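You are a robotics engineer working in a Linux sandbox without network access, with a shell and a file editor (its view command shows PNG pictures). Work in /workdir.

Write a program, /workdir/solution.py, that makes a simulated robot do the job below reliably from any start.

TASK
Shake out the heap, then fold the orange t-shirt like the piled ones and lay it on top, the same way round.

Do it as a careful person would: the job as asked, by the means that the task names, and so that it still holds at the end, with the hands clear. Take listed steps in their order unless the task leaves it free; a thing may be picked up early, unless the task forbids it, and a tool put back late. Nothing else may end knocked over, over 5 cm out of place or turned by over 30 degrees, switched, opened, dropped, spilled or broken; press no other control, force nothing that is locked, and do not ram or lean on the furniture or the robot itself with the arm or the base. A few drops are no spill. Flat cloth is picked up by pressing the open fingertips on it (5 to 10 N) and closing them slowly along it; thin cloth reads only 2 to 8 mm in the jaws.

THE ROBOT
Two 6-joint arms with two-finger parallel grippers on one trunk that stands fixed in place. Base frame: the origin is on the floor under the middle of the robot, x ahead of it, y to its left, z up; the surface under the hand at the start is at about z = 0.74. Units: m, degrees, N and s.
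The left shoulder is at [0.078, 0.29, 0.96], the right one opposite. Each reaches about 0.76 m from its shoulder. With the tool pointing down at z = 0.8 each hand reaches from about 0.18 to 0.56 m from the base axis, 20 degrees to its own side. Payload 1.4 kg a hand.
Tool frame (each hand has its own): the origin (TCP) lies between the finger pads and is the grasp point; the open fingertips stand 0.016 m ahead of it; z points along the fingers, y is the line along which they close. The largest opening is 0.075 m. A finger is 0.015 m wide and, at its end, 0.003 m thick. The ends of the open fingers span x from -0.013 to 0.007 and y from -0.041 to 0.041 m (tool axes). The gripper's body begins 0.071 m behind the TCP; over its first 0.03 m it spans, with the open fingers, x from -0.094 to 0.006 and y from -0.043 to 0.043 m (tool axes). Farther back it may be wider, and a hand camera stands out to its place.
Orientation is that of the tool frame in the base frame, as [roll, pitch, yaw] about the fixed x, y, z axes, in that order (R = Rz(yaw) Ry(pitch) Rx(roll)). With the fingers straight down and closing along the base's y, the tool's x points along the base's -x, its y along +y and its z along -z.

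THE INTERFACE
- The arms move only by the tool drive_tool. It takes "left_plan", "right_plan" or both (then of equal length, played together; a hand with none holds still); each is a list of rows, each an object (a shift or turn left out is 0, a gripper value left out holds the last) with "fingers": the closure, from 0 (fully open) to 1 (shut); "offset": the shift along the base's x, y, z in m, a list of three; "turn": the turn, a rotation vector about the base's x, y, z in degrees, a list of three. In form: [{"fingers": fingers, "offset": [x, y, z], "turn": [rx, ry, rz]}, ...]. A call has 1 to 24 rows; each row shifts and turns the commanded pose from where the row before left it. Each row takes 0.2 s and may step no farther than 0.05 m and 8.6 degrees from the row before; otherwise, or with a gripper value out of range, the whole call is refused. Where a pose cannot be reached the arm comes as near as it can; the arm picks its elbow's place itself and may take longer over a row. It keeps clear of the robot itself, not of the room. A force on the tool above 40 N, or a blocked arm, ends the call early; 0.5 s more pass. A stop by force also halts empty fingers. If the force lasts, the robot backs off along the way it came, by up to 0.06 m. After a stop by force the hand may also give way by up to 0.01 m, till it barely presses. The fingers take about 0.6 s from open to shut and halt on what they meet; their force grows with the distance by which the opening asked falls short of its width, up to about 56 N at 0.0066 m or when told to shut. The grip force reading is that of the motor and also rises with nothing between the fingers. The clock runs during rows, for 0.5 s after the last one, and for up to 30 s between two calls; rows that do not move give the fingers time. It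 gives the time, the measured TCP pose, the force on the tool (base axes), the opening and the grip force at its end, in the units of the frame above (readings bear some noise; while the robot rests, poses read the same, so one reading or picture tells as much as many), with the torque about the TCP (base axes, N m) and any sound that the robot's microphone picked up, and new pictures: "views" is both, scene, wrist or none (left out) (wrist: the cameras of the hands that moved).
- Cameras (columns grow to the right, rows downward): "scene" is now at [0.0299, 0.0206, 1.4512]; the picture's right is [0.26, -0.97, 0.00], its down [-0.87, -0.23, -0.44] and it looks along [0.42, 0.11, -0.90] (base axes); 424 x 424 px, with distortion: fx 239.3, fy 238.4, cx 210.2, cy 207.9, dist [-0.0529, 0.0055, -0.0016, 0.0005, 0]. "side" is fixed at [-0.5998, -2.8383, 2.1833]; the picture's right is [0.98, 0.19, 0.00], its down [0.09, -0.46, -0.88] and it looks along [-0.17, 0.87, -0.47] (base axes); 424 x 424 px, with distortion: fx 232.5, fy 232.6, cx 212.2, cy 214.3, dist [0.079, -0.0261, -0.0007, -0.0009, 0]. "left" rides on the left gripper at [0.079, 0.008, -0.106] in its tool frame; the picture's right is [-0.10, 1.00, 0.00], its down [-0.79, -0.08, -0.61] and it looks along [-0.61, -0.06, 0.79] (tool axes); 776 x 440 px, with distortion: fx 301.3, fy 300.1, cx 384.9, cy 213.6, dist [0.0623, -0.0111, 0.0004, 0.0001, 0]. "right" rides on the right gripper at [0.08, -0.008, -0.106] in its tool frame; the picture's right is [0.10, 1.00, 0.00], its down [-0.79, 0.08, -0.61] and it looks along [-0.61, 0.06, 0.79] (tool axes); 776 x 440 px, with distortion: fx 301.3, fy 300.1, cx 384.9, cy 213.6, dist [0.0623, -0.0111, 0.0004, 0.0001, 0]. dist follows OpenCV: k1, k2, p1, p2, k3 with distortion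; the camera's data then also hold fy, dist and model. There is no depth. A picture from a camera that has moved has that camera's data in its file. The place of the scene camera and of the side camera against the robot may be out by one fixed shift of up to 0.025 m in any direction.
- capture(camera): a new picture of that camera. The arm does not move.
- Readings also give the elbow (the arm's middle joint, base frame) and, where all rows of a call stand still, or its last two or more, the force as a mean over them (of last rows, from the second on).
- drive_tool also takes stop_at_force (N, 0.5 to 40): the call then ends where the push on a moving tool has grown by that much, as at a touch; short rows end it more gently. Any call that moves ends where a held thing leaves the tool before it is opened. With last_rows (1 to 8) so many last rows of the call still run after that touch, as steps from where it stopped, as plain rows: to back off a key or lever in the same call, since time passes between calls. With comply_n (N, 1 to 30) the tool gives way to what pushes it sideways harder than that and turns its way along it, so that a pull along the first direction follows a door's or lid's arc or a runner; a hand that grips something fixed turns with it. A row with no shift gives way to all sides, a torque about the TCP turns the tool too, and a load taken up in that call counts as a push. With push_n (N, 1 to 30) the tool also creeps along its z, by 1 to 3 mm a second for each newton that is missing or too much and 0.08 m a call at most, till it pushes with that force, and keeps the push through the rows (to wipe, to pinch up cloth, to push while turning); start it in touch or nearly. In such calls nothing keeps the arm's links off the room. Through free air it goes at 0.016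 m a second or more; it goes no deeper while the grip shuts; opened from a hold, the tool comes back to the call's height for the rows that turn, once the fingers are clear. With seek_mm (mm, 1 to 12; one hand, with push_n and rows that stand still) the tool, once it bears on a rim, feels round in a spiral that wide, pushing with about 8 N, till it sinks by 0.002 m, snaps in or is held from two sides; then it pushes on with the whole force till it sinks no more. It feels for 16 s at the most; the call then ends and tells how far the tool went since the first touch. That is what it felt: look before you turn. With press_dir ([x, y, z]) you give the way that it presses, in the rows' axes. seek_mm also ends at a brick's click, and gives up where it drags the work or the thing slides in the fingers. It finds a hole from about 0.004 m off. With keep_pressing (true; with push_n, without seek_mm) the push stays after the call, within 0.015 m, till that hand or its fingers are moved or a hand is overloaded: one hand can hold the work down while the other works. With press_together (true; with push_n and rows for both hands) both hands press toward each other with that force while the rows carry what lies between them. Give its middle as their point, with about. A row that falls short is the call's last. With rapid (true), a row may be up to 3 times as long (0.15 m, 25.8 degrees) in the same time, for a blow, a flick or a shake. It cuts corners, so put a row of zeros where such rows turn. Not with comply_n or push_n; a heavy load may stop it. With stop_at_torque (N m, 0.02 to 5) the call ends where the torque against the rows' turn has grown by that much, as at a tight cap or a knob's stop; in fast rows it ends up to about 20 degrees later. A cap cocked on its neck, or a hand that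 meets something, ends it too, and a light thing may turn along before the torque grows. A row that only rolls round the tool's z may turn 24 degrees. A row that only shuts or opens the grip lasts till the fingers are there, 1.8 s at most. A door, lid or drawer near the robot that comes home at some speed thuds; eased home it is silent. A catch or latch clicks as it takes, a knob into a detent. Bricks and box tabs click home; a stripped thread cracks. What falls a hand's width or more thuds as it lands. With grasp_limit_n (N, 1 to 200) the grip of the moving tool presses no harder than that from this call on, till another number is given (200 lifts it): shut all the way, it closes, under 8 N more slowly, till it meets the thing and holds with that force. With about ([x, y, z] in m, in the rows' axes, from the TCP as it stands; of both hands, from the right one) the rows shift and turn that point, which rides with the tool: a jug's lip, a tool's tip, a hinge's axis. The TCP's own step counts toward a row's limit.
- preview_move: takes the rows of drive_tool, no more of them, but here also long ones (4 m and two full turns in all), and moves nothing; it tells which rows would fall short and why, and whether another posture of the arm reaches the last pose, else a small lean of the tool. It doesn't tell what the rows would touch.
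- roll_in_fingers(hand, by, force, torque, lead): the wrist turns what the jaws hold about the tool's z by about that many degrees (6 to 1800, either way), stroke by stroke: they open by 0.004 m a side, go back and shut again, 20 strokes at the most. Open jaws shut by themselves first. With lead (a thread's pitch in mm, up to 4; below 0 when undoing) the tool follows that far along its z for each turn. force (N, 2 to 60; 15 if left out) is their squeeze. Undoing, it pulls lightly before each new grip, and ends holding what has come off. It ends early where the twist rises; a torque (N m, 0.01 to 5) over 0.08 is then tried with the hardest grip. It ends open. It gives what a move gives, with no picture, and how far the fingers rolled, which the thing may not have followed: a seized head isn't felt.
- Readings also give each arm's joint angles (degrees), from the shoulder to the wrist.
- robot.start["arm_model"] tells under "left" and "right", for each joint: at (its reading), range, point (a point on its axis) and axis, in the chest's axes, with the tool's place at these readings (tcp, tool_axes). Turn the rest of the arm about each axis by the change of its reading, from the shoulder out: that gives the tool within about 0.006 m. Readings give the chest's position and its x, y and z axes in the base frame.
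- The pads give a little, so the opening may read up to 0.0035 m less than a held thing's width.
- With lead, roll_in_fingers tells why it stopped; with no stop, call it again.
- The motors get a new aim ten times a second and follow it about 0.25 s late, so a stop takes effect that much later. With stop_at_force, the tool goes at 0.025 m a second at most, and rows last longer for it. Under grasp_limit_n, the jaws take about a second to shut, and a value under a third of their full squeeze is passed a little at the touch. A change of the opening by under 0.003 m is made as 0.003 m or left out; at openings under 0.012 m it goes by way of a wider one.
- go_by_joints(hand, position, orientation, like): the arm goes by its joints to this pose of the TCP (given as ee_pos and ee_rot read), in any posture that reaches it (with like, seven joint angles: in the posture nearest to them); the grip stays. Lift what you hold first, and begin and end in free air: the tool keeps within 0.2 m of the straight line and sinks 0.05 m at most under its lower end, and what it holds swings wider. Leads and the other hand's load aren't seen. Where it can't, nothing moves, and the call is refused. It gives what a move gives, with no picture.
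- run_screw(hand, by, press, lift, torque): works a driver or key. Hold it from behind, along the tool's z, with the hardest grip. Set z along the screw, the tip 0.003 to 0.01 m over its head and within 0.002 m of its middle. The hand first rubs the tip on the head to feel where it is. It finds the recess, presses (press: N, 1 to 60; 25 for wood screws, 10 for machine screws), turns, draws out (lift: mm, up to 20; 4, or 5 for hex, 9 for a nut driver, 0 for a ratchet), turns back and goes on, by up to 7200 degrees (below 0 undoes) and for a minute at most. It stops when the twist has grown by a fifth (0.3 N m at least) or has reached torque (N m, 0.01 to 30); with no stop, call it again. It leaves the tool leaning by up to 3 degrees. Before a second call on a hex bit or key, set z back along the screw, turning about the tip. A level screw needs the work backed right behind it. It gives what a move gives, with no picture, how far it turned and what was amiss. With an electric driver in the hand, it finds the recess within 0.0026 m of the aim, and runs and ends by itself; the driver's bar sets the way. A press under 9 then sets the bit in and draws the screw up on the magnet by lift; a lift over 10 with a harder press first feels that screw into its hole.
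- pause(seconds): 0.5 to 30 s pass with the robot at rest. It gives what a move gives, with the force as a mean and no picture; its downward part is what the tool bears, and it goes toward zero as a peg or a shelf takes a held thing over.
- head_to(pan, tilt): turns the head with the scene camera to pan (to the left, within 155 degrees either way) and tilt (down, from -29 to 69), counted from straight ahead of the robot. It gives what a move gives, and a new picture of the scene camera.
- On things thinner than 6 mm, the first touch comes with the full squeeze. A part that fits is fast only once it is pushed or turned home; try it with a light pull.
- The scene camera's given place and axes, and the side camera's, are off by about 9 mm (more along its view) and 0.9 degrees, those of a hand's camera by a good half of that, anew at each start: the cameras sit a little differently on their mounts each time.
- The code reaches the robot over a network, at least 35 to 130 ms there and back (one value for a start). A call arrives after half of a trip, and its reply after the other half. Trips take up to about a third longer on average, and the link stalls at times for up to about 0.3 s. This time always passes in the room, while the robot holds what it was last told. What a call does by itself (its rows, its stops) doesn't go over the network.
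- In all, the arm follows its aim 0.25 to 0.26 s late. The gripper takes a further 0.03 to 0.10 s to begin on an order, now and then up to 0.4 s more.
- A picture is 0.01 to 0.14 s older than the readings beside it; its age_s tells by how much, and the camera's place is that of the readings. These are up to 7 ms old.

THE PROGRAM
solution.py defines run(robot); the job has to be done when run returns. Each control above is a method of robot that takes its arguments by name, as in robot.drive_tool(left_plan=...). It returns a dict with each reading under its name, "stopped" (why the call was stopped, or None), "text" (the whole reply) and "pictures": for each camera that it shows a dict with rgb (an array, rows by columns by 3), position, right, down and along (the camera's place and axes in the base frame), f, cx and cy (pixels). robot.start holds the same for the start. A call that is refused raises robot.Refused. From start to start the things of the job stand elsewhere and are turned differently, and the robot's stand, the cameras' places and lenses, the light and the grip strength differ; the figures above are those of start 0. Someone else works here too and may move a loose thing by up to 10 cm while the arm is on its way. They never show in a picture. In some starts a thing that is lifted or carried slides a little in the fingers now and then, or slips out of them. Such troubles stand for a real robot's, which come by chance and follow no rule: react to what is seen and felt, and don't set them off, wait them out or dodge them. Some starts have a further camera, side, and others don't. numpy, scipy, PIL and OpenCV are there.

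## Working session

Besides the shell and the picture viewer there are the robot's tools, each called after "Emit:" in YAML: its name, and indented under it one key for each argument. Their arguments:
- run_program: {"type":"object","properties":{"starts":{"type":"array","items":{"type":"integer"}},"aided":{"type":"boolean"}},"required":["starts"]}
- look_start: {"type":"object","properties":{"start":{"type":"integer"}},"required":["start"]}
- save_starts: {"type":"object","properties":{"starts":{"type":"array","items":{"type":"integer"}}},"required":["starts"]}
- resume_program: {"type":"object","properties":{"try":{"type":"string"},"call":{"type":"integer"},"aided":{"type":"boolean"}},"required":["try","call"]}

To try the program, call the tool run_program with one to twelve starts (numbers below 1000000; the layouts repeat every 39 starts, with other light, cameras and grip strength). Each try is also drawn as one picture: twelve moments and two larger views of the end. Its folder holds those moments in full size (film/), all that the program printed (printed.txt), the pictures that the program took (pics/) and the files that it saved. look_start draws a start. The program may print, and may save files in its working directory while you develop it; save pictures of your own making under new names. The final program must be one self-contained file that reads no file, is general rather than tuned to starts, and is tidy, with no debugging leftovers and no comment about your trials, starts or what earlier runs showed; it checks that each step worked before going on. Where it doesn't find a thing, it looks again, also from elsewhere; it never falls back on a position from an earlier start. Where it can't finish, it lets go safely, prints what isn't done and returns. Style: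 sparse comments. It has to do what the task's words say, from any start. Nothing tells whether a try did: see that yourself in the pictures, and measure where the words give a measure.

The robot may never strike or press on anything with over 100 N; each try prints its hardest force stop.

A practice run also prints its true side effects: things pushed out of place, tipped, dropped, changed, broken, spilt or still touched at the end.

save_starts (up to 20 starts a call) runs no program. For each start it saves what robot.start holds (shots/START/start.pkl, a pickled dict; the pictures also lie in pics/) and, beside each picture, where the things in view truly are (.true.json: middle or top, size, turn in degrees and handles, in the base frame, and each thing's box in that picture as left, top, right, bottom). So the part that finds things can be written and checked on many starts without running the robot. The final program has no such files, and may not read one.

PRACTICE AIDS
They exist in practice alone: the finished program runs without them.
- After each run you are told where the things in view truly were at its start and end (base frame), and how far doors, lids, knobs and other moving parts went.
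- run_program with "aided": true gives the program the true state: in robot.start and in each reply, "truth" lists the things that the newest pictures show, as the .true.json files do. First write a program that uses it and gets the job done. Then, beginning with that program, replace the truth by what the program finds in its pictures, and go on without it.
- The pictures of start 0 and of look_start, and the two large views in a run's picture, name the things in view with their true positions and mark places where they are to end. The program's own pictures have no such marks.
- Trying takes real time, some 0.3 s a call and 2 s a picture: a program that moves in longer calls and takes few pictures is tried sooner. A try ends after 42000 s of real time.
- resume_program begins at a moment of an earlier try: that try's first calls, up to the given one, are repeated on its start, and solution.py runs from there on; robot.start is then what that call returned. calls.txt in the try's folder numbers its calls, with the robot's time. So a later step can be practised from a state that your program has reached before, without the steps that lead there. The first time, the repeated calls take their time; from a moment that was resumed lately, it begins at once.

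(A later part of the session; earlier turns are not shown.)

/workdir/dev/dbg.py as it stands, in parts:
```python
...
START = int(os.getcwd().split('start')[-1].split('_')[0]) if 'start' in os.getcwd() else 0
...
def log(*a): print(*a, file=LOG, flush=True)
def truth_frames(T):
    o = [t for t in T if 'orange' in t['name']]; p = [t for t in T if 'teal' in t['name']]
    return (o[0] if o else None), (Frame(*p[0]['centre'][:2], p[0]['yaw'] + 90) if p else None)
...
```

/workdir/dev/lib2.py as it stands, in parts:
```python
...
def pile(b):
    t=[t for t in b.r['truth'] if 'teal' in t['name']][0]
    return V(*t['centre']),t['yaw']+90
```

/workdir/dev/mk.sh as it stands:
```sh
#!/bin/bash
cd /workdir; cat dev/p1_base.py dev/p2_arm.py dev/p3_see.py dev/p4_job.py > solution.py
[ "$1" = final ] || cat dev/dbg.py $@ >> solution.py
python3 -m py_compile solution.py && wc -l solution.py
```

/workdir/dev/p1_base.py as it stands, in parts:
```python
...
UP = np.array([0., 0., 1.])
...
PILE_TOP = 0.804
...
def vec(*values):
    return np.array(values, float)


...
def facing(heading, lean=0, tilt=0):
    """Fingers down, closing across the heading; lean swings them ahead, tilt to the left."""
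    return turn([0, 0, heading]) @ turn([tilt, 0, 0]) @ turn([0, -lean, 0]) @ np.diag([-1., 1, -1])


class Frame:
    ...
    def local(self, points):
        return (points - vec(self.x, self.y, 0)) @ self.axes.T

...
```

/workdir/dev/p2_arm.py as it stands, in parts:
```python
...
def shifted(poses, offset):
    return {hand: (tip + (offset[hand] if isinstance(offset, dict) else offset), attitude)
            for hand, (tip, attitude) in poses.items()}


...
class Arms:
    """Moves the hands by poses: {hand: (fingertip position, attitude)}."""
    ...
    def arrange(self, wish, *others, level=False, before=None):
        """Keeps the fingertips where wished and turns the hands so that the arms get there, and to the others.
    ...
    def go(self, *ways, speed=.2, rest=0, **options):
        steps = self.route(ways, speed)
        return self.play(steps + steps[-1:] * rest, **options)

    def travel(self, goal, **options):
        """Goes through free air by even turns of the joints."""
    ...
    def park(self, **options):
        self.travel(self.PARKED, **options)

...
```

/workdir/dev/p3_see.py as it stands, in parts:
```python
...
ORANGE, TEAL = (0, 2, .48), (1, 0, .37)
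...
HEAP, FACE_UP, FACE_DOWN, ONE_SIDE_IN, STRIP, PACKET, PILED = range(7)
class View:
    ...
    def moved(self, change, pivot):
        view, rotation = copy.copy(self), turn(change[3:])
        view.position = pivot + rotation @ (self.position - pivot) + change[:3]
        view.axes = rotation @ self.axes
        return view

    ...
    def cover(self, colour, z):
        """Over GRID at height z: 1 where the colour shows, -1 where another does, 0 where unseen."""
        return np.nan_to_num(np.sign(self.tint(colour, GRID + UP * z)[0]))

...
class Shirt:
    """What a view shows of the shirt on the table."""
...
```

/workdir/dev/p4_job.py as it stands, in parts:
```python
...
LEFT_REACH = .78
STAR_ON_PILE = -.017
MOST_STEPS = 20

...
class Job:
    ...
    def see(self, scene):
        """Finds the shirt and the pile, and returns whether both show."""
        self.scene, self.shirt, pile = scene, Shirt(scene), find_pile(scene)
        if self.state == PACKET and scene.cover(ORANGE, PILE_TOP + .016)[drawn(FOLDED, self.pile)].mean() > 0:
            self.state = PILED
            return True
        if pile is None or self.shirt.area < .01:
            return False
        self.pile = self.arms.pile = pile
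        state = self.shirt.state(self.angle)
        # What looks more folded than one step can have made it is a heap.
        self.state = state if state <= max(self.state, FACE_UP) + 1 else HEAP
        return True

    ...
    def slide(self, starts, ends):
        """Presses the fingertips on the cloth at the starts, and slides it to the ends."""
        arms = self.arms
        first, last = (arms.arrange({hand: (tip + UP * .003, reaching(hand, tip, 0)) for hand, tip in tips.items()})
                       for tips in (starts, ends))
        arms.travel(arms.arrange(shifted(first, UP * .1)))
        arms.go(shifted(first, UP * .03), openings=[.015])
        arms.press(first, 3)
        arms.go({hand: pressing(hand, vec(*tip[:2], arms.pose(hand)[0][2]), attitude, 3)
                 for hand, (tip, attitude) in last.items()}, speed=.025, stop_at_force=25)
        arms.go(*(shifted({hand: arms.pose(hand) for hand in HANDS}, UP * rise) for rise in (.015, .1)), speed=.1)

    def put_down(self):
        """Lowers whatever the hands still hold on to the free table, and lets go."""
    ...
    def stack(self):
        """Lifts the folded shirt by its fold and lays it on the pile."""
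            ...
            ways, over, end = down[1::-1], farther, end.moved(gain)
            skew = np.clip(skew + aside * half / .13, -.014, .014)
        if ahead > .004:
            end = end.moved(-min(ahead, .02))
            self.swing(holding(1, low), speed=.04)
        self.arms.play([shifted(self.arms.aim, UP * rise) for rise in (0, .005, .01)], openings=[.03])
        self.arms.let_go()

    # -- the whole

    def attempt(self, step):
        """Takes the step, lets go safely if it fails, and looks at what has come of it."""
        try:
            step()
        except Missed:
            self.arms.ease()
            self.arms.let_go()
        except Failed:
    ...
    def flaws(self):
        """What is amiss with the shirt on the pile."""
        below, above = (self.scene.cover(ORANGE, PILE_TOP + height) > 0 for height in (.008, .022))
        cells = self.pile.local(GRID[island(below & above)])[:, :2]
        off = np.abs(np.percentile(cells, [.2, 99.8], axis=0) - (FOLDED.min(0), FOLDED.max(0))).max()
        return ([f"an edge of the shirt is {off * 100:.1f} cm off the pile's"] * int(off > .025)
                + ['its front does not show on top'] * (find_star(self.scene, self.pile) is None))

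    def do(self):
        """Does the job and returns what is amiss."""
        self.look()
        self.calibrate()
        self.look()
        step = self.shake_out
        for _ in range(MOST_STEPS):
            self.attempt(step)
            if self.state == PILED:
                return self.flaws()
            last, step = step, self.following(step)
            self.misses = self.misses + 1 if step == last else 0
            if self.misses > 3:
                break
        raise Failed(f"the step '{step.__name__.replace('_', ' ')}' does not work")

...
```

View /workdir/m.png

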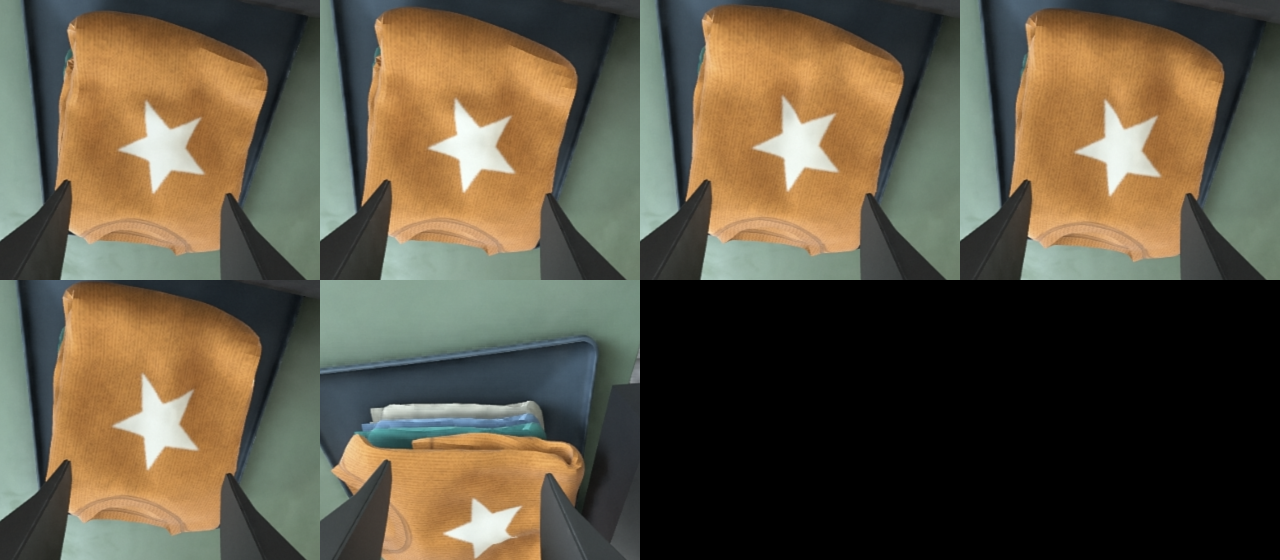

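```bash
cd /workdir; grep -A1 -B2 "!!" runs/056_start30/log.txt | grep -v " T c" | cut -c1-700; cat dev/dry.py
```

```text
005 _run_module_as_main>_run_code t=242/36 | r [ 0.222 -0.311  0.864] e[ 0 -4  2] F[ 2 -1 -1] g0.0596
006 _run_module_as_main>_run_code t=244/37 | r [ 0.222 -0.31   0.855] e[ 0 -3 43] F[ 0 -1  1] g0.0596
   !! ["right hand out of reach, approached as far as the arm can: row 4 (row 4: the arm would meet the robot's body; short by 0.005 m and 0.0 degrees)"] [([-179.9, 10.3, -179.8], [-47.4, 4.1, 0.0, 101.0, 67.9, 82.4, -46.7]), ([-179.7, 0.1, -175.9], [-1.7, -8.9, 0.0, 138.5, 50.3, 90.3, -5.8])]
007 _run_module_as_main>_run_code t=244/37 | r [ 0.219 -0.307  0.867] e[-4  0 -5] F[-2  0 -2] g0.0596
import sys,os,pickle,json,numpy as np,traceback
from scipy.spatial.transform import Rotation as Rot
exec(''.join(open(f'/workdir/dev/{n}.py').read() for n in('p1_base','p2_arm','p3_see','p4_job')))
def tf(T):
    o=[t for t in T if 'orange' in t['name']][0]; c=np.array(o['own_corners']); hem=c[:2].mean(0); d=o['neck']-hem; a=np.degrees(np.arctan2(d[1],d[0]))
    p=[t for t in T if 'teal' in t['name']][0]
    return Frame(*hem[:2],a).moved(.219),Frame(*p['centre'][:2],p['yaw']+90)
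Job.standing=lambda s,h:(vec(*s.wish[h][0][:2],s.arms.pose(h)[0][2]),s.wish[h][1])
d0=Job.set_down
def sd(s,w,*a): r=d0x(s,w,*a); s.bias=dict.fromkeys(HANDS,np.zeros(3)); return r
def d0x(s,w,*a): s.wish={h:(p[0]*vec(1,1,0)+UP*(.743+abs(p[1][2,1])*a[0]/2),p[1]) for h,p in w.items()}; return d0(s,w,*a)
Job.set_down=sd
class Fake:
    class Refused(Exception): pass
    def __init__(s,n):
        s.start=pickle.load(open(f'/workdir/shots/{n%39}/start.pkl','rb'))
        s.truth=json.load(open(f'/workdir/shots/{n%39}/pics/000_scene.true.json'))['things']
        s.r=dict(s.start,stopped=None,text=''); s.stats={}; s.pile=None
        s.p={h:np.array(s.r[h+'_ee_pos']) for h in HANDS}
        s.R={h:Rot.from_euler('xyz',s.r[h+'_ee_rot'],degrees=True) for h in s.p}
    def drive_tool(s,left_plan=None,right_plan=None,rapid=False,**k):
        s.r=dict(s.r); st=traceback.extract_stack(); fr=[f for f in st if f.filename=='<string>']
        tag='%s:%d>%s'%(fr[0].name,fr[0].lineno,fr[1].name if len(fr)>2 else '')
        for i in range(len(left_plan or right_plan)):
            A={}
            for h,pl in(('left',left_plan),('right',right_plan)):
                if pl:
                    row=pl[i]; m=3 if rapid else 1
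                    if np.linalg.norm(row['offset'])>.05*m or np.linalg.norm(row['turn'])>8.6*m: print('REFUSED',tag,row)
                    s.p[h]=s.p[h]+row['offset']; s.R[h]=Rot.from_rotvec(row['turn'],degrees=True)*s.R[h]
                    if 'fingers' in row: s.r[h+'_finger_gap']=round(max(.007,.075*(1-row['fingers'])),4)
                R=s.R[h].as_matrix(); tip=s.p[h]+TIP*R[:,2]; A[h]=a=Posture(h,tip,R)
                tr=a.clearance
                s.note(tag,'slack'+h[0],a.slack,-2); s.note(tag,'trunk'+h[0],tr*1e3,4)
                if 'travel' in [f.name for f in fr]: s.note(tag,'z'+h[0],(tip[2]-(.82 if np.linalg.norm(s.pile.local(tip)[:2])<.16 else .75))*1e3,8)
                p=s.p[h].copy(); p[2]=max(p[2],.743-.016*R[2,2])
                s.r[h+'_ee_pos']=p.tolist(); s.r[h+'_ee_rot']=s.R[h].as_euler('xyz',degrees=True).tolist(); s.r[h+'_force']=[0,0,7]
            if os.environ.get('V') and min(a.slack for a in A.values())<-2: print(tag,{h:(s.p[h].round(3),a.joints.round()) for h,a in A.items() if a.slack<-2})
            s.note(tag,'gap',gaps(A['left'].balls[None],A['right'].balls[None])[0,0]*1e3,25)
        s.r['time']+=.5+.2*len(left_plan or right_plan)
        return s.r
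    def note(s,tag,k,v,lim):
        if v<lim: d=s.stats.setdefault(tag,{}); d[k]=min(d.get(k,1e9),round(float(v)))
if __name__=='__main__':
  for n in (map(int,sys.argv[1:]) if sys.argv[1:] else range(20)):
    r=Fake(n); j=Job(r); S,j.pile=tf(r.truth); r.pile=j.pile; a=j.arms; a.pile=j.pile; arrange=a.arrange; j.bare_view=lambda:0
    a.park()
    a.travel(arrange({'left': (S(-.02, 0, .79), facing(S.angle, -10)),'right': (j.pile(0, 0, .83), facing(j.pile.angle, -10))})); a.go(arrange(shifted(a.aim,UP*.07)))
    def shape(c,f): sh=Shirt.__new__(Shirt); sh.mask=drawn(c,f); sh.rise=0; sh.changed=lambda v:0; sh.spread=sh.face_down=lambda:f; sh.half_folded=lambda a:f; j.shirt=sh
    shape(SHIRT,S)
    def look(): a.park(); shape(SHIRT,Frame(.51,(S.y+j.berth().y)/2,S.angle/3))
    j.look=look; j.overhang=lambda *a:dict(left=0,right=0); Q=[vec(.015,0),vec(-.015,.02*(-1)**n)]; j.view=lambda r:0; find_pile=lambda v:None; j.landing=Q.pop
    j.shake_out(); a.park(); S=j.berth().moved(.03); shape(SHIRT*(-1,.9),S); j.smooth(); a.park(); S=Frame(.41,S.y,S.angle); rim=j.tray_rim(); shape(SHIRT*(-1,1),S)
    j.fold_right(); a.park(); G=S.moved(0,-max(S.y-max(rim+.15,np.clip(rim+.19,.055,.07)),0)); shape(SHIRT*(-1,1),G)
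    j.fold_left(); a.park(); S=G.moved(0,max(rim+.165-G(-.08,0)[1],0)); shape(np.c_[-SHIRT[:,0]*.94-.008,SHIRT[:,1].clip(-.06,.06)],S)
    j.fold_hem(); a.park(); shape(np.c_[(-SHIRT[:,0]).clip(-1,.045),SHIRT[:,1].clip(-.075,.075)],S); j.stack(); a.park()
    print(n,'t %.0f'%(r.r['time']),r.stats)
```

```bash
cd /workdir; python3 - <<'E'
p='dev/p4_job.py'; s=open(p).read()
s=s.replace("""STAR_ON_PILE = -.017
""","""STAR_ON_PILE = -.015
PATS = ((-.025, 0), (-.048, .018), (-.048, -.018))
""")
s=s.replace("if self.state == PACKET and scene.cover(ORANGE","if self.state >= PACKET and scene.cover(ORANGE")
s=s.replace("""    # -- the whole
""","""    def pat(self):
        \"\"\"Pats the shirt on the pile smooth, toward its fold.\"\"\"
        arms, attitude = self.arms, facing(self.pile.angle, -10)
        spots = [arms.arrange({'right': (self.pile(*spot, PILE_TOP + .007), attitude)}, level=True) for spot in PATS]
        arms.travel(shifted(spots[0], UP * .12))
        for spot in spots:
            arms.go(shifted(spot, UP * .055), openings=[.056])
            arms.go(spot, speed=.025, rest=1, stop_at_force=20)
            arms.go(shifted(spot, UP * .06), speed=.08)
        arms.go(shifted(spots[-1], UP * .12))

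    # -- the whole
""")
s=s.replace("""            if self.state == PILED:
                return self.flaws()
""","""            if self.state == PILED:
                self.attempt(self.pat)
                return self.flaws()
""")
open(p,'w').write(s)
p='dev/dry.py'; s=open(p).read()
s=s.replace("j.stack(); a.park()","j.stack(); a.park(); j.pat(); a.park()")
open(p,'w').write(s)
E
cat > dev/v.py <<'E'
pat0 = Job.pat
def pat(self):
    p = self.pile
    def report(tag):
        self.arms.travel(self.arms.arrange({'right': (p(-.03, 0, .92), facing(p.angle, -5))}), views='both', openings=[.075])
        o, q = truth_frames(self.robot.T or [])
        if o and q: print(tag, 'top', o['top_z'], (q.local(np.array(o['corners']))[:, :2] * 1e3).round().astype(int).tolist())
    report('PRE'); pat0(self); report('POST')
Job.pat = pat
FAULT = {59: ('shake_out', 2, 'left'), 60: ('stack', 1, 'right'), 61: ('fold_hem', 1, 'left'), 62: ('fold_right', 1, 'right')}.get(START)
play0 = Arms.play; SEEN = []
def play(self, steps, openings=None, views=None, **options):
    names = [f.name for f in traceback.extract_stack()]
    if FAULT and FAULT[0] in names and 'carry' in names and len(steps) > 4:
        SEEN.append(1)
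        if len(SEEN) == FAULT[1] + (START == 60):
            n = len(steps) // 2; play0(self, steps[:n]); h = FAULT[2]; print('fault', FAULT)
            play0(self, [{h: self.aim[h]}] * 4, openings=[.04]); play0(self, [{h: self.aim[h]}] * 2, openings=[0])
            steps = steps[n:]
    return play0(self, steps, openings, views, **options)
Arms.play = play
if START == 63:
    att0 = Job.attempt; DONE = set()
    def attempt(self, step):
        if step.__name__ in ('shake_out', 'fold_left', 'stack') and step.__name__ not in DONE:
            DONE.add(step.__name__); print('fault moved', step.__name__); state = self.state
            self.shirt = Shirt(self.scene.moved(vec(.03, .04, 0, 0, 0, 0), self.scene.position))
        att0(self, step)
    Job.attempt = attempt
E
python3 dev/dry.py 0 2 4 9 13 15 17 | cut -c1-400; dev/mk.sh dev/v.py; python3 - <<'E'
import re
for n in (20,21,22,23,24,25,26,27,28,29,30,31):
    print(n, re.findall(r'see: pile \(([^)]*)\)',open(f'/workdir/runs/054_start{n}/log.txt').read())[-1])
E
```

```text
0 t 179 {'pat:1183>travel': {'slackr': -6}, 'pat:1188>go': {'slackr': -3}, 'park:304>travel': {'slackr': -2}}
2 t 178 {'pat:1183>travel': {'slackr': -3}}
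4 t 196 {'park:304>travel': {'slackl': -2}, 'pat:1183>travel': {'slackr': -3}}
9 t 196 {}
13 t 197 {}
15 t 194 {}
17 t 195 {}
1389 solution.py
20 0.370 -0.333 -4.6
21 0.355 -0.360 -10.2
22 0.381 -0.232 11.8
23 0.290 -0.245 10.3
24 0.333 -0.401 10.2
25 0.308 -0.289 1.5
26 0.361 -0.407 -11.0
27 0.384 -0.317 1.3
28 0.411 -0.233 -24.2
29 0.383 -0.164 15.7
30 0.283 -0.340 4.6
31 0.342 -0.212 13.6
```

```bash
cd /workdir; python3 - <<'E'
p='dev/p4_job.py'; s=open(p).read()
a=s.index("        arms, attitude = self.arms, facing(self.pile.angle, -10)"); b=s.index("    # -- the whole")
s=s[:a]+"""        arms = self.arms
        wishes = [{'right': (self.pile(*spot, PILE_TOP + .007), facing(self.pile.angle, -10))} for spot in PATS]
        arms.travel(arms.arrange(shifted(wishes[0], UP * .11)))
        for wish in wishes:
            down = arms.arrange(wish, shifted(wish, UP * .06), level=True)
            arms.go(shifted(down, UP * .06), openings=[.056])
            arms.go(down, speed=.025, rest=1, stop_at_force=20)
            arms.go(shifted(down, UP * .06), speed=.08)
        arms.go(arms.arrange(shifted(wishes[-1], UP * .11)))

"""+s[b:]
open(p,'w').write(s)
E
python3 dev/dry.py | cut -c1-400; dev/mk.sh dev/v.py
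```

```text
0 t 179 {}
1 t 179 {}
2 t 178 {}
3 t 194 {}
4 t 196 {'park:304>travel': {'slackl': -2}}
5 t 194 {}
6 t 193 {}
7 t 195 {}
8 t 181 {}
9 t 196 {}
10 t 195 {}
11 t 194 {}
12 t 200 {}
13 t 197 {}
14 t 179 {}
15 t 194 {}
16 t 196 {}
17 t 195 {}
18 t 195 {}
19 t 194 {}
1390 solution.py
```

Emit:
run_program:
  starts: [59,60,61,62,63,64,65,68,69,43,41,52]
  aided: true

```text
start 59: the program ran to its end; ended at 150 s after 68 calls; force stops 0; side effects: none; picture: runs/057_start59/film.png
truly, at the start (base frame, m): orange baby t-shirt middle [0.421, 0.1, 0.742], its own corners (two of the hem, then the upper outer ends) [[0.256, 0.254, 0.742], [0.226, -0.013, 0.744], [0.485, -0.118, 0.743], [0.532, 0.298, 0.743]], the middle of its top edge [0.581, 0.082, 0.742], 100% lying open; folded teal t-shirt middle [0.381, -0.333, 0.794], turned -94.0 degrees; folded blue t-shirt middle [0.384, -0.334, 0.774], turned -94.0 degrees; folded cream t-shirt middle [0.381, -0.338, 0.754], turned -95.0 degrees; clothes tray middle [0.382, -0.332, 0.746], turned -94.0 degrees
truly, at the end (base frame, m): orange baby t-shirt middle [0.232, -0.035, 0.763], its own corners (two of the hem, then the upper outer ends) [[0.271, -0.058, 0.763], [0.299, 0.018, 0.758], [0.302, -0.039, 0.741], [0.241, 0.037, 0.741]], the middle of its top edge [0.244, -0.098, 0.742], 20% lying open; folded teal t-shirt middle [0.381, -0.333, 0.794], turned -94.0 degrees; folded blue t-shirt middle [0.384, -0.334, 0.774], turned -94.0 degrees; folded cream t-shirt middle [0.381, -0.338, 0.754], turned -95.0 degrees; clothes tray middle [0.382, -0.332, 0.746], turned -94.0 degrees
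fault ('shake_out', 2, 'left')
Failed the shirt slipped out of the fingers
!! 39 shake_out>take>set_down>set_down left hand out of reach, approa
!! 40 shake_out>take>set_down>set_down>press left hand out of reach, approa
Missed the hands could not get down to the shirt
!! 41 ease left hand out of reach, approa
!! 47 shake_out>take>set_down>set_down right hand out of reach, appro
!! 48 shake_out>take>set_down>set_down>press right hand out of reach, appro
Missed the hands could not get down to the shirt
!! 59 shake_out>take>set_down>set_down>press right hand out of reach, appro
Missed the hands could not get down to the shirt
Failed the step 'shake out' does not work
Not done: the shirt is not folded and on the pile (the step 'shake out' does not work)

start 60: the program ran to its end; ended at 335 s after 133 calls; force stops 0; side effects: none; picture: runs/057_start60/film.png
truly, at the start (base frame, m): orange baby t-shirt middle [0.433, 0.066, 0.742], its own corners (two of the hem, then the upper outer ends) [[0.226, 0.157, 0.742], [0.286, -0.106, 0.744], [0.565, -0.118, 0.743], [0.473, 0.289, 0.743]], the middle of its top edge [0.59, 0.102, 0.742], 100% lying open; folded teal t-shirt middle [0.357, -0.358, 0.794], turned -100.0 degrees; folded blue t-shirt middle [0.36, -0.365, 0.774], turned -100.0 degrees; folded cream t-shirt middle [0.356, -0.368, 0.754], turned -101.0 degrees; clothes tray middle [0.358, -0.358, 0.746], turned -100.0 degrees
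truly, at the end (base frame, m): orange baby t-shirt middle [0.571, 0.111, 0.762], its own corners (two of the hem, then the upper outer ends) [[0.551, 0.136, 0.761], [0.444, 0.16, 0.742], [0.561, 0.041, 0.746], [0.51, 0.126, 0.744]], the middle of its top edge [0.598, 0.071, 0.742], 25% lying open; folded teal t-shirt middle [0.357, -0.358, 0.794], turned -100.0 degrees; folded blue t-shirt middle [0.36, -0.365, 0.774], turned -100.0 degrees; folded cream t-shirt middle [0.356, -0.368, 0.754], turned -101.0 degrees; clothes tray middle [0.358, -0.358, 0.746], turned -100.0 degrees
fault ('stack', 1, 'right')
Failed the shirt slipped out of the fingers
!! 107 shake_out>take>set_down>set_down right hand out of reach, appro
!! 108 shake_out>take>set_down>set_down>press right hand out of reach, appro
Missed the hands could not get down to the shirt
!! 116 shake_out>take>set_down>set_down>press right hand out of reach, appro
Missed the hands could not get down to the shirt
!! 123 shake_out>take>set_down>set_down right hand out of reach, appro
!! 124 shake_out>take>set_down>set_down>press right hand out of reach, appro
Missed the hands could not get down to the shirt
Failed the step 'shake out' does not work
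Not done: the shirt is not folded and on the pile (the step 'shake out' does not work)

start 61: the program ran to its end; ended at 284 s after 114 calls; force stops 0; side effects: none; picture: runs/057_start61/film.png
truly, at the start (base frame, m): orange baby t-shirt middle [0.397, 0.174, 0.742], its own corners (two of the hem, then the upper outer ends) [[0.238, 0.336, 0.742], [0.196, 0.07, 0.744], [0.45, -0.046, 0.743], [0.516, 0.367, 0.743]], the middle of its top edge [0.555, 0.149, 0.742], 100% lying open; folded teal t-shirt middle [0.386, -0.226, 0.794], turned -79.0 degrees; folded blue t-shirt middle [0.39, -0.219, 0.774], turned -78.0 degrees; folded cream t-shirt middle [0.388, -0.222, 0.754], turned -80.0 degrees; clothes tray middle [0.387, -0.225, 0.746], turned -79.0 degrees
truly, at the end (base frame, m): orange baby t-shirt middle [0.363, -0.246, 0.817], its own corners (two of the hem, then the upper outer ends) [[0.371, -0.241, 0.813], [0.393, -0.283, 0.81], [0.405, -0.222, 0.808], [0.39, -0.201, 0.805]], the middle of its top edge [0.474, -0.223, 0.792], 34% lying open; folded teal t-shirt middle [0.377, -0.237, 0.794], turned -79.0 degrees; folded blue t-shirt middle [0.381, -0.229, 0.774], turned -78.0 degrees
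fault ('fold_hem', 1, 'left')
Failed the shirt slipped out of the fingers
!! 92 stack>drape left hand out of reach, approa
PRE top 0.864 [[-95, 52], [-63, -75], [108, -52], [90, 80]]
POST top 0.849 [[-103, 52], [-87, -71], [108, -52], [90, 79]]
END c [-15.  -6.] top 0.849 neck [98. -5.]

start 62: the program ran to its end; ended at 175 s after 73 calls; force stops 0; side effects: none; picture: runs/057_start62/film.png
truly, at the start (base frame, m): orange baby t-shirt middle [0.384, 0.219, 0.742], its own corners (two of the hem, then the upper outer ends) [[0.174, 0.303, 0.742], [0.243, 0.043, 0.744], [0.522, 0.039, 0.743], [0.416, 0.443, 0.743]], the middle of its top edge [0.54, 0.26, 0.742], 100% lying open; folded teal t-shirt middle [0.296, -0.242, 0.794], turned -81.0 degrees; folded blue t-shirt middle [0.3, -0.235, 0.774], turned -80.0 degrees; folded cream t-shirt middle [0.298, -0.239, 0.754], turned -81.0 degrees; clothes tray middle [0.296, -0.241, 0.746], turned -81.0 degrees
truly, at the end (base frame, m): orange baby t-shirt middle [0.55, 0.119, 0.747], its own corners (two of the hem, then the upper outer ends) [[0.594, 0.337, 0.754], [0.475, 0.139, 0.742], [0.648, -0.063, 0.752], [0.379, 0.187, 0.744]], the middle of its top edge [0.484, -0.003, 0.743], 65% lying open; folded teal t-shirt middle [0.296, -0.242, 0.794], turned -81.0 degrees; folded blue t-shirt middle [0.3, -0.235, 0.774], turned -80.0 degrees; folded cream t-shirt middle [0.298, -0.239, 0.754], turned -81.0 degrees; clothes tray middle [0.296, -0.241, 0.746], turned -81.0 degrees
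!! 34 shake_out>take>set_down>set_down right hand out of reach, appro
!! 37 shake_out>take>set_down>set_down right hand out of reach, appro
!! 38 shake_out>take>set_down>set_down>press right hand out of reach, appro
Missed the hands could not get down to the shirt
!! 54 shake_out>carry>carry left hand out of reach, approa
!! 55 shake_out>carry>carry left hand out of reach, approa
!! 56 shake_out>carry>carry left hand out of reach, approa
!! 63 shake_out>take>set_down>set_down right hand out of reach, appro
!! 64 shake_out>take>set_down>set_down>press right hand out of reach, appro
Missed the hands could not get down to the shirt
Failed the step 'shake out' does not work
Not done: the shirt is not folded and on the pile (the step 'shake out' does not work)

start 63: the program ran to its end; ended at 315 s after 126 calls; force stops 0; side effects: none; picture: runs/057_start63/film.png
truly, at the start (base frame, m): orange baby t-shirt middle [0.389, 0.066, 0.742], its own corners (two of the hem, then the upper outer ends) [[0.256, 0.249, 0.742], [0.175, -0.008, 0.744], [0.41, -0.16, 0.743], [0.536, 0.239, 0.743]], the middle of its top edge [0.543, 0.018, 0.742], 100% lying open; folded teal t-shirt middle [0.335, -0.4, 0.794], turned -80.0 degrees; folded blue t-shirt middle [0.339, -0.393, 0.774], turned -79.0 degrees; folded cream t-shirt middle [0.337, -0.396, 0.754], turned -81.0 degrees; clothes tray middle [0.336, -0.399, 0.746], turned -80.0 degrees
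truly, at the end (base frame, m): orange baby t-shirt middle [0.329, -0.393, 0.818], its own corners (two of the hem, then the upper outer ends) [[0.37, -0.375, 0.813], [0.384, -0.422, 0.81], [0.325, -0.397, 0.811], [0.344, -0.387, 0.817]], the middle of its top edge [0.429, -0.389, 0.796], 29% lying open; folded teal t-shirt middle [0.335, -0.4, 0.794], turned -80.0 degrees; folded blue t-shirt middle [0.339, -0.393, 0.774], turned -79.0 degrees; folded cream t-shirt middle [0.337, -0.396, 0.754], turned -81.0 degrees; clothes tray middle [0.336, -0.399, 0.746], turned -80.0 degrees
fault moved shake_out
fault moved fold_left
Missed the fingers got no hold of the shirt
!! 55 ease right hand out of reach, appro
fault moved stack
Missed the shirt does not lie where it was seen
PRE top 0.847 [[-72, 75], [-78, -52], [86, -71], [90, 81]]
POST top 0.839 [[-79, 75], [-90, -51], [85, -73], [89, 80]]
END c [-5.  8.] top 0.839 neck [94. -5.]

start 64: the program ran to its end; ended at 272 s after 109 calls; force stops 0; side effects: none; picture: runs/057_start64/film.png
truly, at the start (base frame, m): orange baby t-shirt middle [0.438, 0.084, 0.742], its own corners (two of the hem, then the upper outer ends) [[0.223, 0.156, 0.742], [0.307, -0.1, 0.744], [0.587, -0.087, 0.743], [0.457, 0.31, 0.743]], the middle of its top edge [0.591, 0.134, 0.742], 100% lying open; folded teal t-shirt middle [0.314, -0.289, 0.794], turned -89.0 degrees; folded blue t-shirt middle [0.32, -0.287, 0.774], turned -88.0 degrees; folded cream t-shirt middle [0.316, -0.291, 0.754], turned -90.0 degrees; clothes tray middle [0.315, -0.288, 0.746], turned -89.0 degrees
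truly, at the end (base frame, m): orange baby t-shirt middle [0.295, -0.29, 0.818], its own corners (two of the hem, then the upper outer ends) [[0.339, -0.276, 0.81], [0.357, -0.345, 0.809], [0.341, -0.275, 0.811], [0.301, -0.256, 0.818]], the middle of its top edge [0.395, -0.288, 0.806], 31% lying open; folded teal t-shirt middle [0.314, -0.289, 0.794], turned -89.0 degrees; folded blue t-shirt middle [0.319, -0.287, 0.774], turned -88.0 degrees; folded cream t-shirt middle [0.316, -0.291, 0.754], turned -90.0 degrees; clothes tray middle [0.315, -0.288, 0.746], turned -89.0 degrees
!! 86 stack>drape left hand out of reach, approa
PRE top 0.848 [[-96, 56], [-88, -67], [74, -88], [73, 69]]
POST top 0.843 [[-104, 57], [-94, -70], [72, -88], [60, 76]]
END c [-19.  -1.] top 0.843 neck [81. -0.]

start 65: the program ran to its end; ended at 259 s after 106 calls; force stops 0; side effects: none; picture: runs/057_start65/film.png
truly, at the start (base frame, m): orange baby t-shirt middle [0.41, 0.04, 0.742], its own corners (two of the hem, then the upper outer ends) [[0.198, 0.119, 0.742], [0.273, -0.14, 0.744], [0.553, -0.136, 0.743], [0.437, 0.265, 0.743]], the middle of its top edge [0.565, 0.085, 0.742], 100% lying open; folded teal t-shirt middle [0.365, -0.405, 0.794], turned -103.0 degrees; folded blue t-shirt middle [0.368, -0.413, 0.774], turned -102.0 degrees; folded cream t-shirt middle [0.364, -0.416, 0.754], turned -104.0 degrees; clothes tray middle [0.366, -0.405, 0.746], turned -103.0 degrees
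truly, at the end (base frame, m): orange baby t-shirt middle [0.359, -0.401, 0.817], its own corners (two of the hem, then the upper outer ends) [[0.402, -0.412, 0.809], [0.388, -0.451, 0.812], [0.403, -0.41, 0.811], [0.38, -0.38, 0.813]], the middle of its top edge [0.456, -0.424, 0.8], 32% lying open; folded teal t-shirt middle [0.365, -0.405, 0.794], turned -103.0 degrees; folded blue t-shirt middle [0.368, -0.413, 0.774], turned -102.0 degrees; folded cream t-shirt middle [0.364, -0.415, 0.754], turned -104.0 degrees; clothes tray middle [0.366, -0.405, 0.746], turned -103.0 degrees
PRE top 0.838 [[-91, -56], [69, -96], [93, 81], [-85, 66]]
POST top 0.836 [[-98, -53], [68, -98], [92, 79], [-87, 67]]
END c [-7.  3.] top 0.836 neck [93.  2.]

start 68: the program ran to its end; ended at 303 s after 123 calls; force stops 0; side effects: none; picture: runs/057_start68/film.png
truly, at the start (base frame, m): orange baby t-shirt middle [0.403, 0.232, 0.742], its own corners (two of the hem, then the upper outer ends) [[0.278, 0.42, 0.742], [0.187, 0.167, 0.744], [0.415, 0.005, 0.743], [0.557, 0.399, 0.743]], the middle of its top edge [0.555, 0.177, 0.742], 100% lying open; folded teal t-shirt middle [0.385, -0.164, 0.794], turned -76.0 degrees; folded blue t-shirt middle [0.389, -0.157, 0.774], turned -75.0 degrees; folded cream t-shirt middle [0.387, -0.16, 0.754], turned -76.0 degrees; clothes tray middle [0.386, -0.163, 0.746], turned -76.0 degrees
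truly, at the end (base frame, m): orange baby t-shirt middle [0.377, -0.164, 0.82], its own corners (two of the hem, then the upper outer ends) [[0.409, -0.159, 0.817], [0.433, -0.207, 0.808], [0.4, -0.136, 0.83], [0.398, -0.151, 0.815]], the middle of its top edge [0.481, -0.158, 0.801], 29% lying open
Missed the fingers got no hold of the fold
PRE top 0.848 [[-81, 60], [-90, -49], [83, -84], [97, 60]]
POST top 0.843 [[-82, 63], [-94, -49], [82, -84], [90, 66]]

start 69: the program ran to its end; ended at 281 s after 114 calls; force stops 0; side effects: none; picture: runs/057_start69/film.png
truly, at the start (base frame, m): orange baby t-shirt middle [0.396, 0.023, 0.742], its own corners (two of the hem, then the upper outer ends) [[0.25, 0.196, 0.742], [0.188, -0.066, 0.744], [0.434, -0.2, 0.743], [0.53, 0.206, 0.743]], the middle of its top edge [0.553, -0.014, 0.742], 100% lying open; folded teal t-shirt middle [0.285, -0.333, 0.794], turned -87.0 degrees; folded blue t-shirt middle [0.29, -0.33, 0.774], turned -86.0 degrees; folded cream t-shirt middle [0.287, -0.334, 0.754], turned -88.0 degrees; clothes tray middle [0.286, -0.333, 0.746], turned -87.0 degrees
truly, at the end (base frame, m): orange baby t-shirt middle [0.269, -0.331, 0.818], its own corners (two of the hem, then the upper outer ends) [[0.328, -0.323, 0.812], [0.316, -0.387, 0.809], [0.296, -0.314, 0.83], [0.298, -0.33, 0.813]], the middle of its top edge [0.361, -0.352, 0.809], 29% lying open; folded teal t-shirt middle [0.285, -0.333, 0.794], turned -87.0 degrees; folded blue t-shirt middle [0.29, -0.33, 0.774], turned -86.0 degrees; folded cream t-shirt middle [0.287, -0.334, 0.754], turned -88.0 degrees; clothes tray middle [0.286, -0.333, 0.746], turned -87.0 degrees
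PRE top 0.845 [[-96, -45], [55, -86], [82, 77], [-77, 70]]
POST top 0.84 [[-104, -46], [52, -89], [82, 74], [-86, 73]]
END c [-16.   3.] top 0.84 neck [ 75. -23.]

start 43: the program ran to its end; ended at 264 s after 109 calls; force stops 0; side effects: none; picture: runs/057_start43/film.png
truly, at the start (base frame, m): orange baby t-shirt middle [0.443, 0.144, 0.742], its own corners (two of the hem, then the upper outer ends) [[0.224, 0.199, 0.742], [0.327, -0.049, 0.744], [0.604, -0.015, 0.743], [0.444, 0.371, 0.743]], the middle of its top edge [0.592, 0.206, 0.742], 100% lying open; folded teal t-shirt middle [0.42, -0.256, 0.794], turned -77.0 degrees; folded blue t-shirt middle [0.424, -0.249, 0.774], turned -77.0 degrees; folded cream t-shirt middle [0.422, -0.252, 0.754], turned -78.0 degrees; clothes tray middle [0.421, -0.255, 0.746], turned -77.0 degrees
truly, at the end (base frame, m): orange baby t-shirt middle [0.415, -0.256, 0.818], its own corners (two of the hem, then the upper outer ends) [[0.475, -0.226, 0.811], [0.482, -0.32, 0.818], [0.442, -0.212, 0.826], [0.438, -0.258, 0.809]], the middle of its top edge [0.508, -0.231, 0.802], 31% lying open; folded teal t-shirt middle [0.42, -0.256, 0.794], turned -77.0 degrees
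!! 73 fold_hem>unclasp left hand out of reach, approa
PRE top 0.845 [[-72, 58], [-81, -61], [86, -74], [82, 89]]
POST top 0.839 [[-80, 57], [-86, -61], [84, -74], [79, 89]]
END c [-5.  1.] top 0.839 neck [91.  5.]

start 41: the program ran to its end; ended at 317 s after 130 calls; force stops 0; side effects: none; picture: runs/057_start41/film.png
truly, at the start (base frame, m): orange baby t-shirt middle [0.505, 0.198, 0.742], its own corners (two of the hem, then the upper outer ends) [[0.307, 0.31, 0.742], [0.341, 0.043, 0.744], [0.617, 0.002, 0.743], [0.566, 0.417, 0.743]], the middle of its top edge [0.664, 0.218, 0.742], 100% lying open; folded teal t-shirt middle [0.42, -0.262, 0.794], turned -70.0 degrees; folded blue t-shirt middle [0.422, -0.254, 0.774], turned -70.0 degrees; folded cream t-shirt middle [0.421, -0.258, 0.754], turned -71.0 degrees; clothes tray middle [0.42, -0.261, 0.746], turned -71.0 degrees
truly, at the end (base frame, m): orange baby t-shirt middle [0.413, -0.258, 0.819], its own corners (two of the hem, then the upper outer ends) [[0.476, -0.245, 0.81], [0.453, -0.246, 0.807], [0.444, -0.235, 0.827], [0.456, -0.27, 0.811]], the middle of its top edge [0.504, -0.247, 0.806], 27% lying open; folded teal t-shirt middle [0.419, -0.262, 0.794], turned -70.0 degrees; folded blue t-shirt middle [0.422, -0.254, 0.774], turned -70.0 degrees
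Missed the fingers got no hold of the fold
Missed the fingers got no hold of the fold
PRE top 0.853 [[-53, 65], [-87, -35], [59, -81], [103, 61]]
POST top 0.842 [[-64, 71], [-98, -36], [64, -78], [95, 71]]
END c [-4.  6.] top 0.842 neck [ 85. -15.]

start 52: the program ran to its end; ended at 284 s after 114 calls; force stops 0; side effects: none; picture: runs/057_start52/film.png
truly, at the start (base frame, m): orange baby t-shirt middle [0.373, 0.141, 0.742], its own corners (two of the hem, then the upper outer ends) [[0.214, 0.301, 0.742], [0.173, 0.035, 0.744], [0.429, -0.079, 0.743], [0.492, 0.334, 0.743]], the middle of its top edge [0.533, 0.116, 0.742], 100% lying open; folded teal t-shirt middle [0.324, -0.296, 0.794], turned -63.0 degrees; folded blue t-shirt middle [0.325, -0.292, 0.774], turned -62.0 degrees; folded cream t-shirt middle [0.325, -0.295, 0.754], turned -64.0 degrees; clothes tray middle [0.325, -0.295, 0.746], turned -63.0 degrees
truly, at the end (base frame, m): orange baby t-shirt middle [0.289, -0.298, 0.819], its own corners (two of the hem, then the upper outer ends) [[0.359, -0.283, 0.827], [0.349, -0.256, 0.818], [0.28, -0.271, 0.829], [0.275, -0.292, 0.813]], the middle of its top edge [0.37, -0.274, 0.809], 25% lying open; folded teal t-shirt middle [0.324, -0.296, 0.794], turned -63.0 degrees; folded blue t-shirt middle [0.325, -0.292, 0.774], turned -62.0 degrees; folded cream t-shirt middle [0.324, -0.295, 0.754], turned -64.0 degrees; clothes tray middle [0.324, -0.295, 0.746], turned -63.0 degrees
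PRE top 0.851 [[-92, 67], [-98, -45], [51, -69], [55, 79]]
POST top 0.844 [[-95, 73], [-108, -45], [48, -68], [50, 77]]
Not done: an edge of the shirt is 3.6 cm off the pile's
END c [-32.  14.] top 0.844 neck [51. -1.]
```

```bash
cd /workdir; grep -v " T c" runs/057_start62/log.txt | cut -c1-200 | head -62
```

```text
001 look>park>travel             t=4/2 | l [0.251 0.521 0.959] e[ 1  1 -1] F[ 1  0 -1] g0.0750 | r [ 0.202 -0.578  0.976] e[ 2  2 -4] F[-2  3 -3] g0.0750
002 look                         t=5/3
    see: pile (0.307 -0.256 10.5) state 1 area 0.1032 spread (0.433 0.220 14.7) ov 0.970 hem [-0.214, -0.219, -0.22] | pile err [  9. -16.] 1.5 neck [113.  11.] open 1.00 top 0.749 hem [[-230.0, 146.0
003 calibrate>calibrate>travel   t=8/6 | l [0.414 0.214 0.792] e[ 0 -1  2] F[-6  0  1] g0.0750 | r [ 0.309 -0.258  0.834] e[ 2 -2  4] F[0 1 1] g0.0750
    see: pile (0.291 -0.252 10.5) state 1 area 0.1032 spread (0.417 0.224 14.7) ov 0.970 hem [-0.214, -0.219, -0.22] | pile err [-7. -9.] 1.5 neck [128.   3.] open 1.00 top 0.749 hem [[-215.0, 138.0],
004 calibrate>calibrate          t=10/8 | l [0.41  0.214 0.853] e[-4 -1 -7] F[-1  0 -2] g0.0750 | r [ 0.305 -0.259  0.898] e[-2 -3 -2] F[ 0  1 -2] g0.0750
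005 look>park>travel             t=12/9 | l [0.251 0.519 0.959] e[ 1 -1 -1] F[3 3 1] g0.0750 | r [ 0.201 -0.579  0.981] e[1 1 1] F[-4  6 -3] g0.0750
006 look                         t=0/9
    see: pile (0.288 -0.244 10.5) state 1 area 0.1016 spread (0.416 0.226 14.5) ov 0.965 hem [-0.213, -0.218, -0.219] | pile err [-8. -1.] 1.5 neck [128.   2.] open 1.00 top 0.749 hem [[-215.0, 135.0]
007 shake_out>draw_out>slide>travel t=18/13 | l [0.447 0.339 0.848] e[-3  0  3] F[-4  0  0] g0.0750 | r [0.498 0.144 0.85 ] e[-1 -1  5] F[3 2 0] g0.0750
008 shake_out>draw_out>slide     t=19/14 | l [0.452 0.339 0.78 ] e[3 0 5] F[2 0 1] g0.0146 | r [0.5   0.146 0.781] e[0 1 6] F[-4 -4  0] g0.0148
009 shake_out>draw_out>slide>press t=22/32 | l [0.448 0.338 0.744] e[3 0 6] F[1 1 1] g0.0146 | r [0.501 0.146 0.749] e[12 12 25] F[-2 -2  4] g0.0148
010 shake_out>draw_out>slide>press t=24/44 | l [0.448 0.338 0.742] e[6 1 7] F[2 1 3] g0.0146 | r [0.501 0.146 0.749] e[12 12 25] F[-1 -1  4] g0.0148
011 shake_out>draw_out>slide     t=29/103 | l [0.55  0.29  0.744] e[ 2  2 14] F[-2  1  4] g0.0146 | r [0.569 0.094 0.749] e[ 7 15 24] F[3 4 2] g0.0148
012 shake_out>draw_out>slide     t=30/112 | l [0.553 0.289 0.744] e[ 1  3 13] F[-7  0  4] g0.0146 | r [0.57  0.093 0.748] e[ 4 16 23] F[-8 -4  4] g0.0148
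013 shake_out>draw_out>slide     t=32/124 | l [0.551 0.29  0.835] e[-3  1 -9] F[ 0  1 -2] g0.0146 | r [0.566 0.091 0.834] e[ -4  -2 -13] F[ 4  4 -2] g0.0148
014 shake_out>look>park>travel   t=36/126 | l [0.254 0.521 0.958] e[ 4  1 -2] F[2 2 1] g0.0146 | r [ 0.2   -0.583  0.98 ] e[ 0 -3  0] F[ 3 -6  2] g0.0148
015 shake_out>look               t=0/127
    see: pile (0.288 -0.244 10.3) state 1 area 0.1005 spread (0.502 0.186 4.5) ov 0.959 hem [-0.217, -0.218, -0.218] | pile err [-8. -1.] 1.3 neck [126.   1.] open 1.00 top 0.750 hem [[-214.0, 136.0],
       wish {'left': [0.283, 0.293], 'right': [0.302, 0.046]}
016 shake_out>take>set_down>set_down>travel t=42/130 | l [0.28  0.318 0.852] e[-1  0  0] F[2 1 0] g0.0146 | r [0.303 0.021 0.854] e[-1  0  2] F[-2 -3 -1] g0.0148
017 shake_out>take>set_down>set_down t=43/131 | l [0.287 0.293 0.775] e[4 0 3] F[-1  1  2] g0.0395 | r [0.303 0.045 0.773] e[ 1 -1  1] F[-2 -4  2] g0.0398
018 shake_out>take>set_down>set_down>press t=46/148 | l [0.283 0.293 0.741] e[ 6 -3  4] F[ 0 -1  4] g0.0395 | r [0.304 0.047 0.743] e[10  9 17] F[2 3 8] g0.0398
019 shake_out>take>set_down>set_down>press t=47/159 | l [0.283 0.293 0.741] e[ 9 -4  6] F[ 1 -1  7] g0.0395 | r [0.304 0.047 0.743] e[10  9 17] F[1 2 7] g0.0398
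       changed 0.000
       stand left off [ -6. -10.   2.] rot(tool) [ 0.4 -2.   3.1] slope -2.1 agree 1.00 at [0.276 0.283] cpu 0.1
       stand right off [-2. -4. -0.] rot(tool) [0.  0.1 0.2] slope -1.6 agree 1.00 at [0.301 0.044] cpu 0.1
020 shake_out>take>set_down>set_down t=48/168 | l [0.286 0.304 0.759] e[-1 -1  2] F[-2 -2  0] g0.0395 | r [0.301 0.041 0.75 ] e[ -2  -6 -10] F[-1 -4 -1] g0.0398
021 shake_out>take>set_down>set_down>press t=52/186 | l [0.289 0.303 0.741] e[ 8 -3  6] F[2 0 6] g0.0395 | r [0.304 0.049 0.743] e[ 9  9 18] F[1 4 8] g0.0398
       stand left off [-2. -5.  1.] rot(tool) [ 0.5 -1.6  4.3] slope -1.6 agree 1.00 at [0.287 0.298] cpu 0.1
       stand right off [-0.  0. -1.] rot(tool) [0.2 0.9 0.9] slope -1.6 agree 1.00 at [0.304 0.05 ] cpu 0.1
022 shake_out>take>set_down>set_down t=52/194 | l [0.282 0.298 0.757] e[-2 -1 -1] F[ 2  1 -1] g0.0395 | r [0.3   0.04  0.751] e[-2 -3 -9] F[ 1  2 -3] g0.0398
023 shake_out>take>set_down>set_down>press t=56/218 | l [0.286 0.297 0.741] e[ 8 -4  6] F[2 0 6] g0.0395 | r [0.301 0.046 0.743] e[ 8 10 17] F[2 3 7] g0.0398
       stand left off [-1. -4.  1.] rot(tool) [ 0.5 -1.8  4.1] slope -1.6 agree 1.00 at [0.284 0.293] cpu 0.1
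       stand right off [-1.  2. -1.] rot(tool) [-0.3 -0.6  0.5] slope -0.9 agree 1.00 at [0.3   0.047] cpu 0.1
024 shake_out>take>pinch         t=58/266 | l [0.29  0.295 0.741] e[12 -6  6] F[1 0 5] g0.0020 | r [0.307 0.051 0.743] e[13 14 17] F[ 0 -1  5] g0.0036
025 shake_out>carry>carry        t=61/337 | l [0.341 0.26  1.138] e[-1 -3 -4] F[ 0  0 -2] g0.0020 | r [0.364 0.006 1.136] e[ 0  8 -8] F[1 0 0] g0.0034
026 shake_out                    t=64/355 | l [0.339 0.26  1.126] e[-3 -3  0] F[1 0 2] g0.0020 | r [0.364 0.004 1.127] e[ 0  6 -2] F[1 5 3] g0.0034
027 shake_out>carry>carry        t=65/368 | l [0.231 0.251 1.113] e[-1 -2 -3] F[ 0 -1 -1] g0.0020 | r [ 0.251 -0.006  1.115] e[-3  6 -3] F[ 1  1 -1] g0.0034
028 shake_out>carry>carry        t=70/407 | l [0.604 0.282 0.762] e[ 2 -4  8] F[-12  -1   2] g0.0020 | r [0.621 0.029 0.765] e[-3  8  9] F[-8 -4  1] g0.0034
029 shake_out                    t=72/419 | l [0.604 0.284 0.762] e[ 2 -1  7] F[-4 -1  1] g0.0300 | r [0.619 0.031 0.766] e[-5 10  9] F[-3 -1  0] g0.0305
030 shake_out                    t=75/422 | l [0.63  0.344 0.848] e[-2  1 -6] F[3 1 0] g0.0300 | r [ 0.659 -0.031  0.84 ] e[ -4   0 -17] F[-7 -2 -1] g0.0305
031 look>park>travel             t=79/425 | l [0.254 0.52  0.958] e[ 4  0 -2] F[3 2 0] g0.0300 | r [ 0.201 -0.58   0.98 ] e[1 0 0] F[ 2 -4  2] g0.0305
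032 look                         t=0/425
    see: pile (0.288 -0.245 10.1) state 0 area 0.0878 | pile err [-8. -1.] 1.1
       wish {'left': [0.37, 0.308], 'right': [0.629, 0.044]}
033 shake_out>take>set_down>set_down>travel t=85/429 | l [0.354 0.327 0.857] e[1 1 5] F[-2  0  1] g0.0300 | r [0.644 0.024 0.854] e[-2 -3  2] F[-9 -3  1] g0.0305
034 shake_out>take>set_down>set_down t=86/430 | l [0.355 0.325 0.845] e[-15  17  73] F[0 1 3] g0.0400 | r [0.644 0.027 0.851] e[ 15 -17  79] F[-4 -2  1] g0.0403
   !! ['right hand out of reach, approached as far as the arm can: row 1 (row 1: joint 6 at its end (1 is at the shoulder); short by 0.003 m and 3.0 degrees)'] [([-177.3, -0.3, -70.7], [-13.3, 7.5, 0.
035 shake_out>take>set_down>set_down>press t=92/438 | l [0.384 0.306 0.751] e[4 0 2] F[1 0 1] g0.0400 | r [0.622 0.06  0.792] e[-5 16 54] F[-5 -4  2] g0.0403
036 shake_out>take>set_down>set_down>press t=96/465 | l [0.374 0.309 0.741] e[19 -2 10] F[ 0  0 10] g0.0398 | r [0.606 0.053 0.754] e[ 8 24 77] F[-3 -2  6] g0.0403
       changed 0.000
       stand left off [ -4. -13.   0.] rot(tool) [-4.2 -0.4  1.3] slope 1.7 agree 1.00 at [0.37  0.296] cpu 0.1
       stand right off [ 0. -3. -4.] rot(tool) [-2.8 -0.5  0. ] slope -22.6 agree 1.00 at [0.606 0.049] cpu 0.1
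037 shake_out>take>set_down>set_down t=97/473 | l [0.361 0.313 0.753] e[-6 -8 -5] F[ 3  0 -2] g0.0400 | r [0.598 0.047 0.762] e[-58   5  -9] F[-7 -6  2] g0.0403
   !! ['right hand out of reach, approached as far as the arm can: row 2 (row 2: joint 6 at its end (1 is at the shoulder); short by 0.039 m and 6.0 degrees)'] [([-177.3, 0.8, -70.3], [-10.0, 22.3, 0.
038 shake_out>take>set_down>set_down>press t=97/478 | l [0.364 0.314 0.753] e[ 2 -7 16] F[ 0 -1 -1] g0.0400 | r [0.597 0.048 0.758] e[-43  12  42] F[-6 -5  1] g0.0403
   !! ['right hand out of reach, approached as far as the arm can: row 1 (row 1: joint 6 at its end (1 is at the shoulder); short by 0.004 m and 3.0 degrees)'] [([-176.8, 0.7, -70.3], [-10.1, 22.3, 0.
   MISSED the hands could not get down to the shirt
039 ease                         t=98/483 | l [0.362 0.314 0.76 ] e[-1  0 -2] F[ 0 -1 -2] g0.0400 | r [0.595 0.047 0.757] e[-2 -1 -9] F[-1 -1  0] g0.0403
040 let_go                       t=99/489 | l [0.364 0.314 0.761] e[0 0 0] F[ 1  0 -1] g0.0300 | r [0.595 0.047 0.76 ] e[-2 -1 -5] F[-1 -2  0] g0.0305
041 let_go                       t=102/496 | l [0.344 0.333 0.868] e[-2  1 -3] F[ 0 -1 -2] g0.0300 | r [0.593 0.022 0.856] e[ -4   1 -15] F[ 5  5 -1] g0.0305
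```

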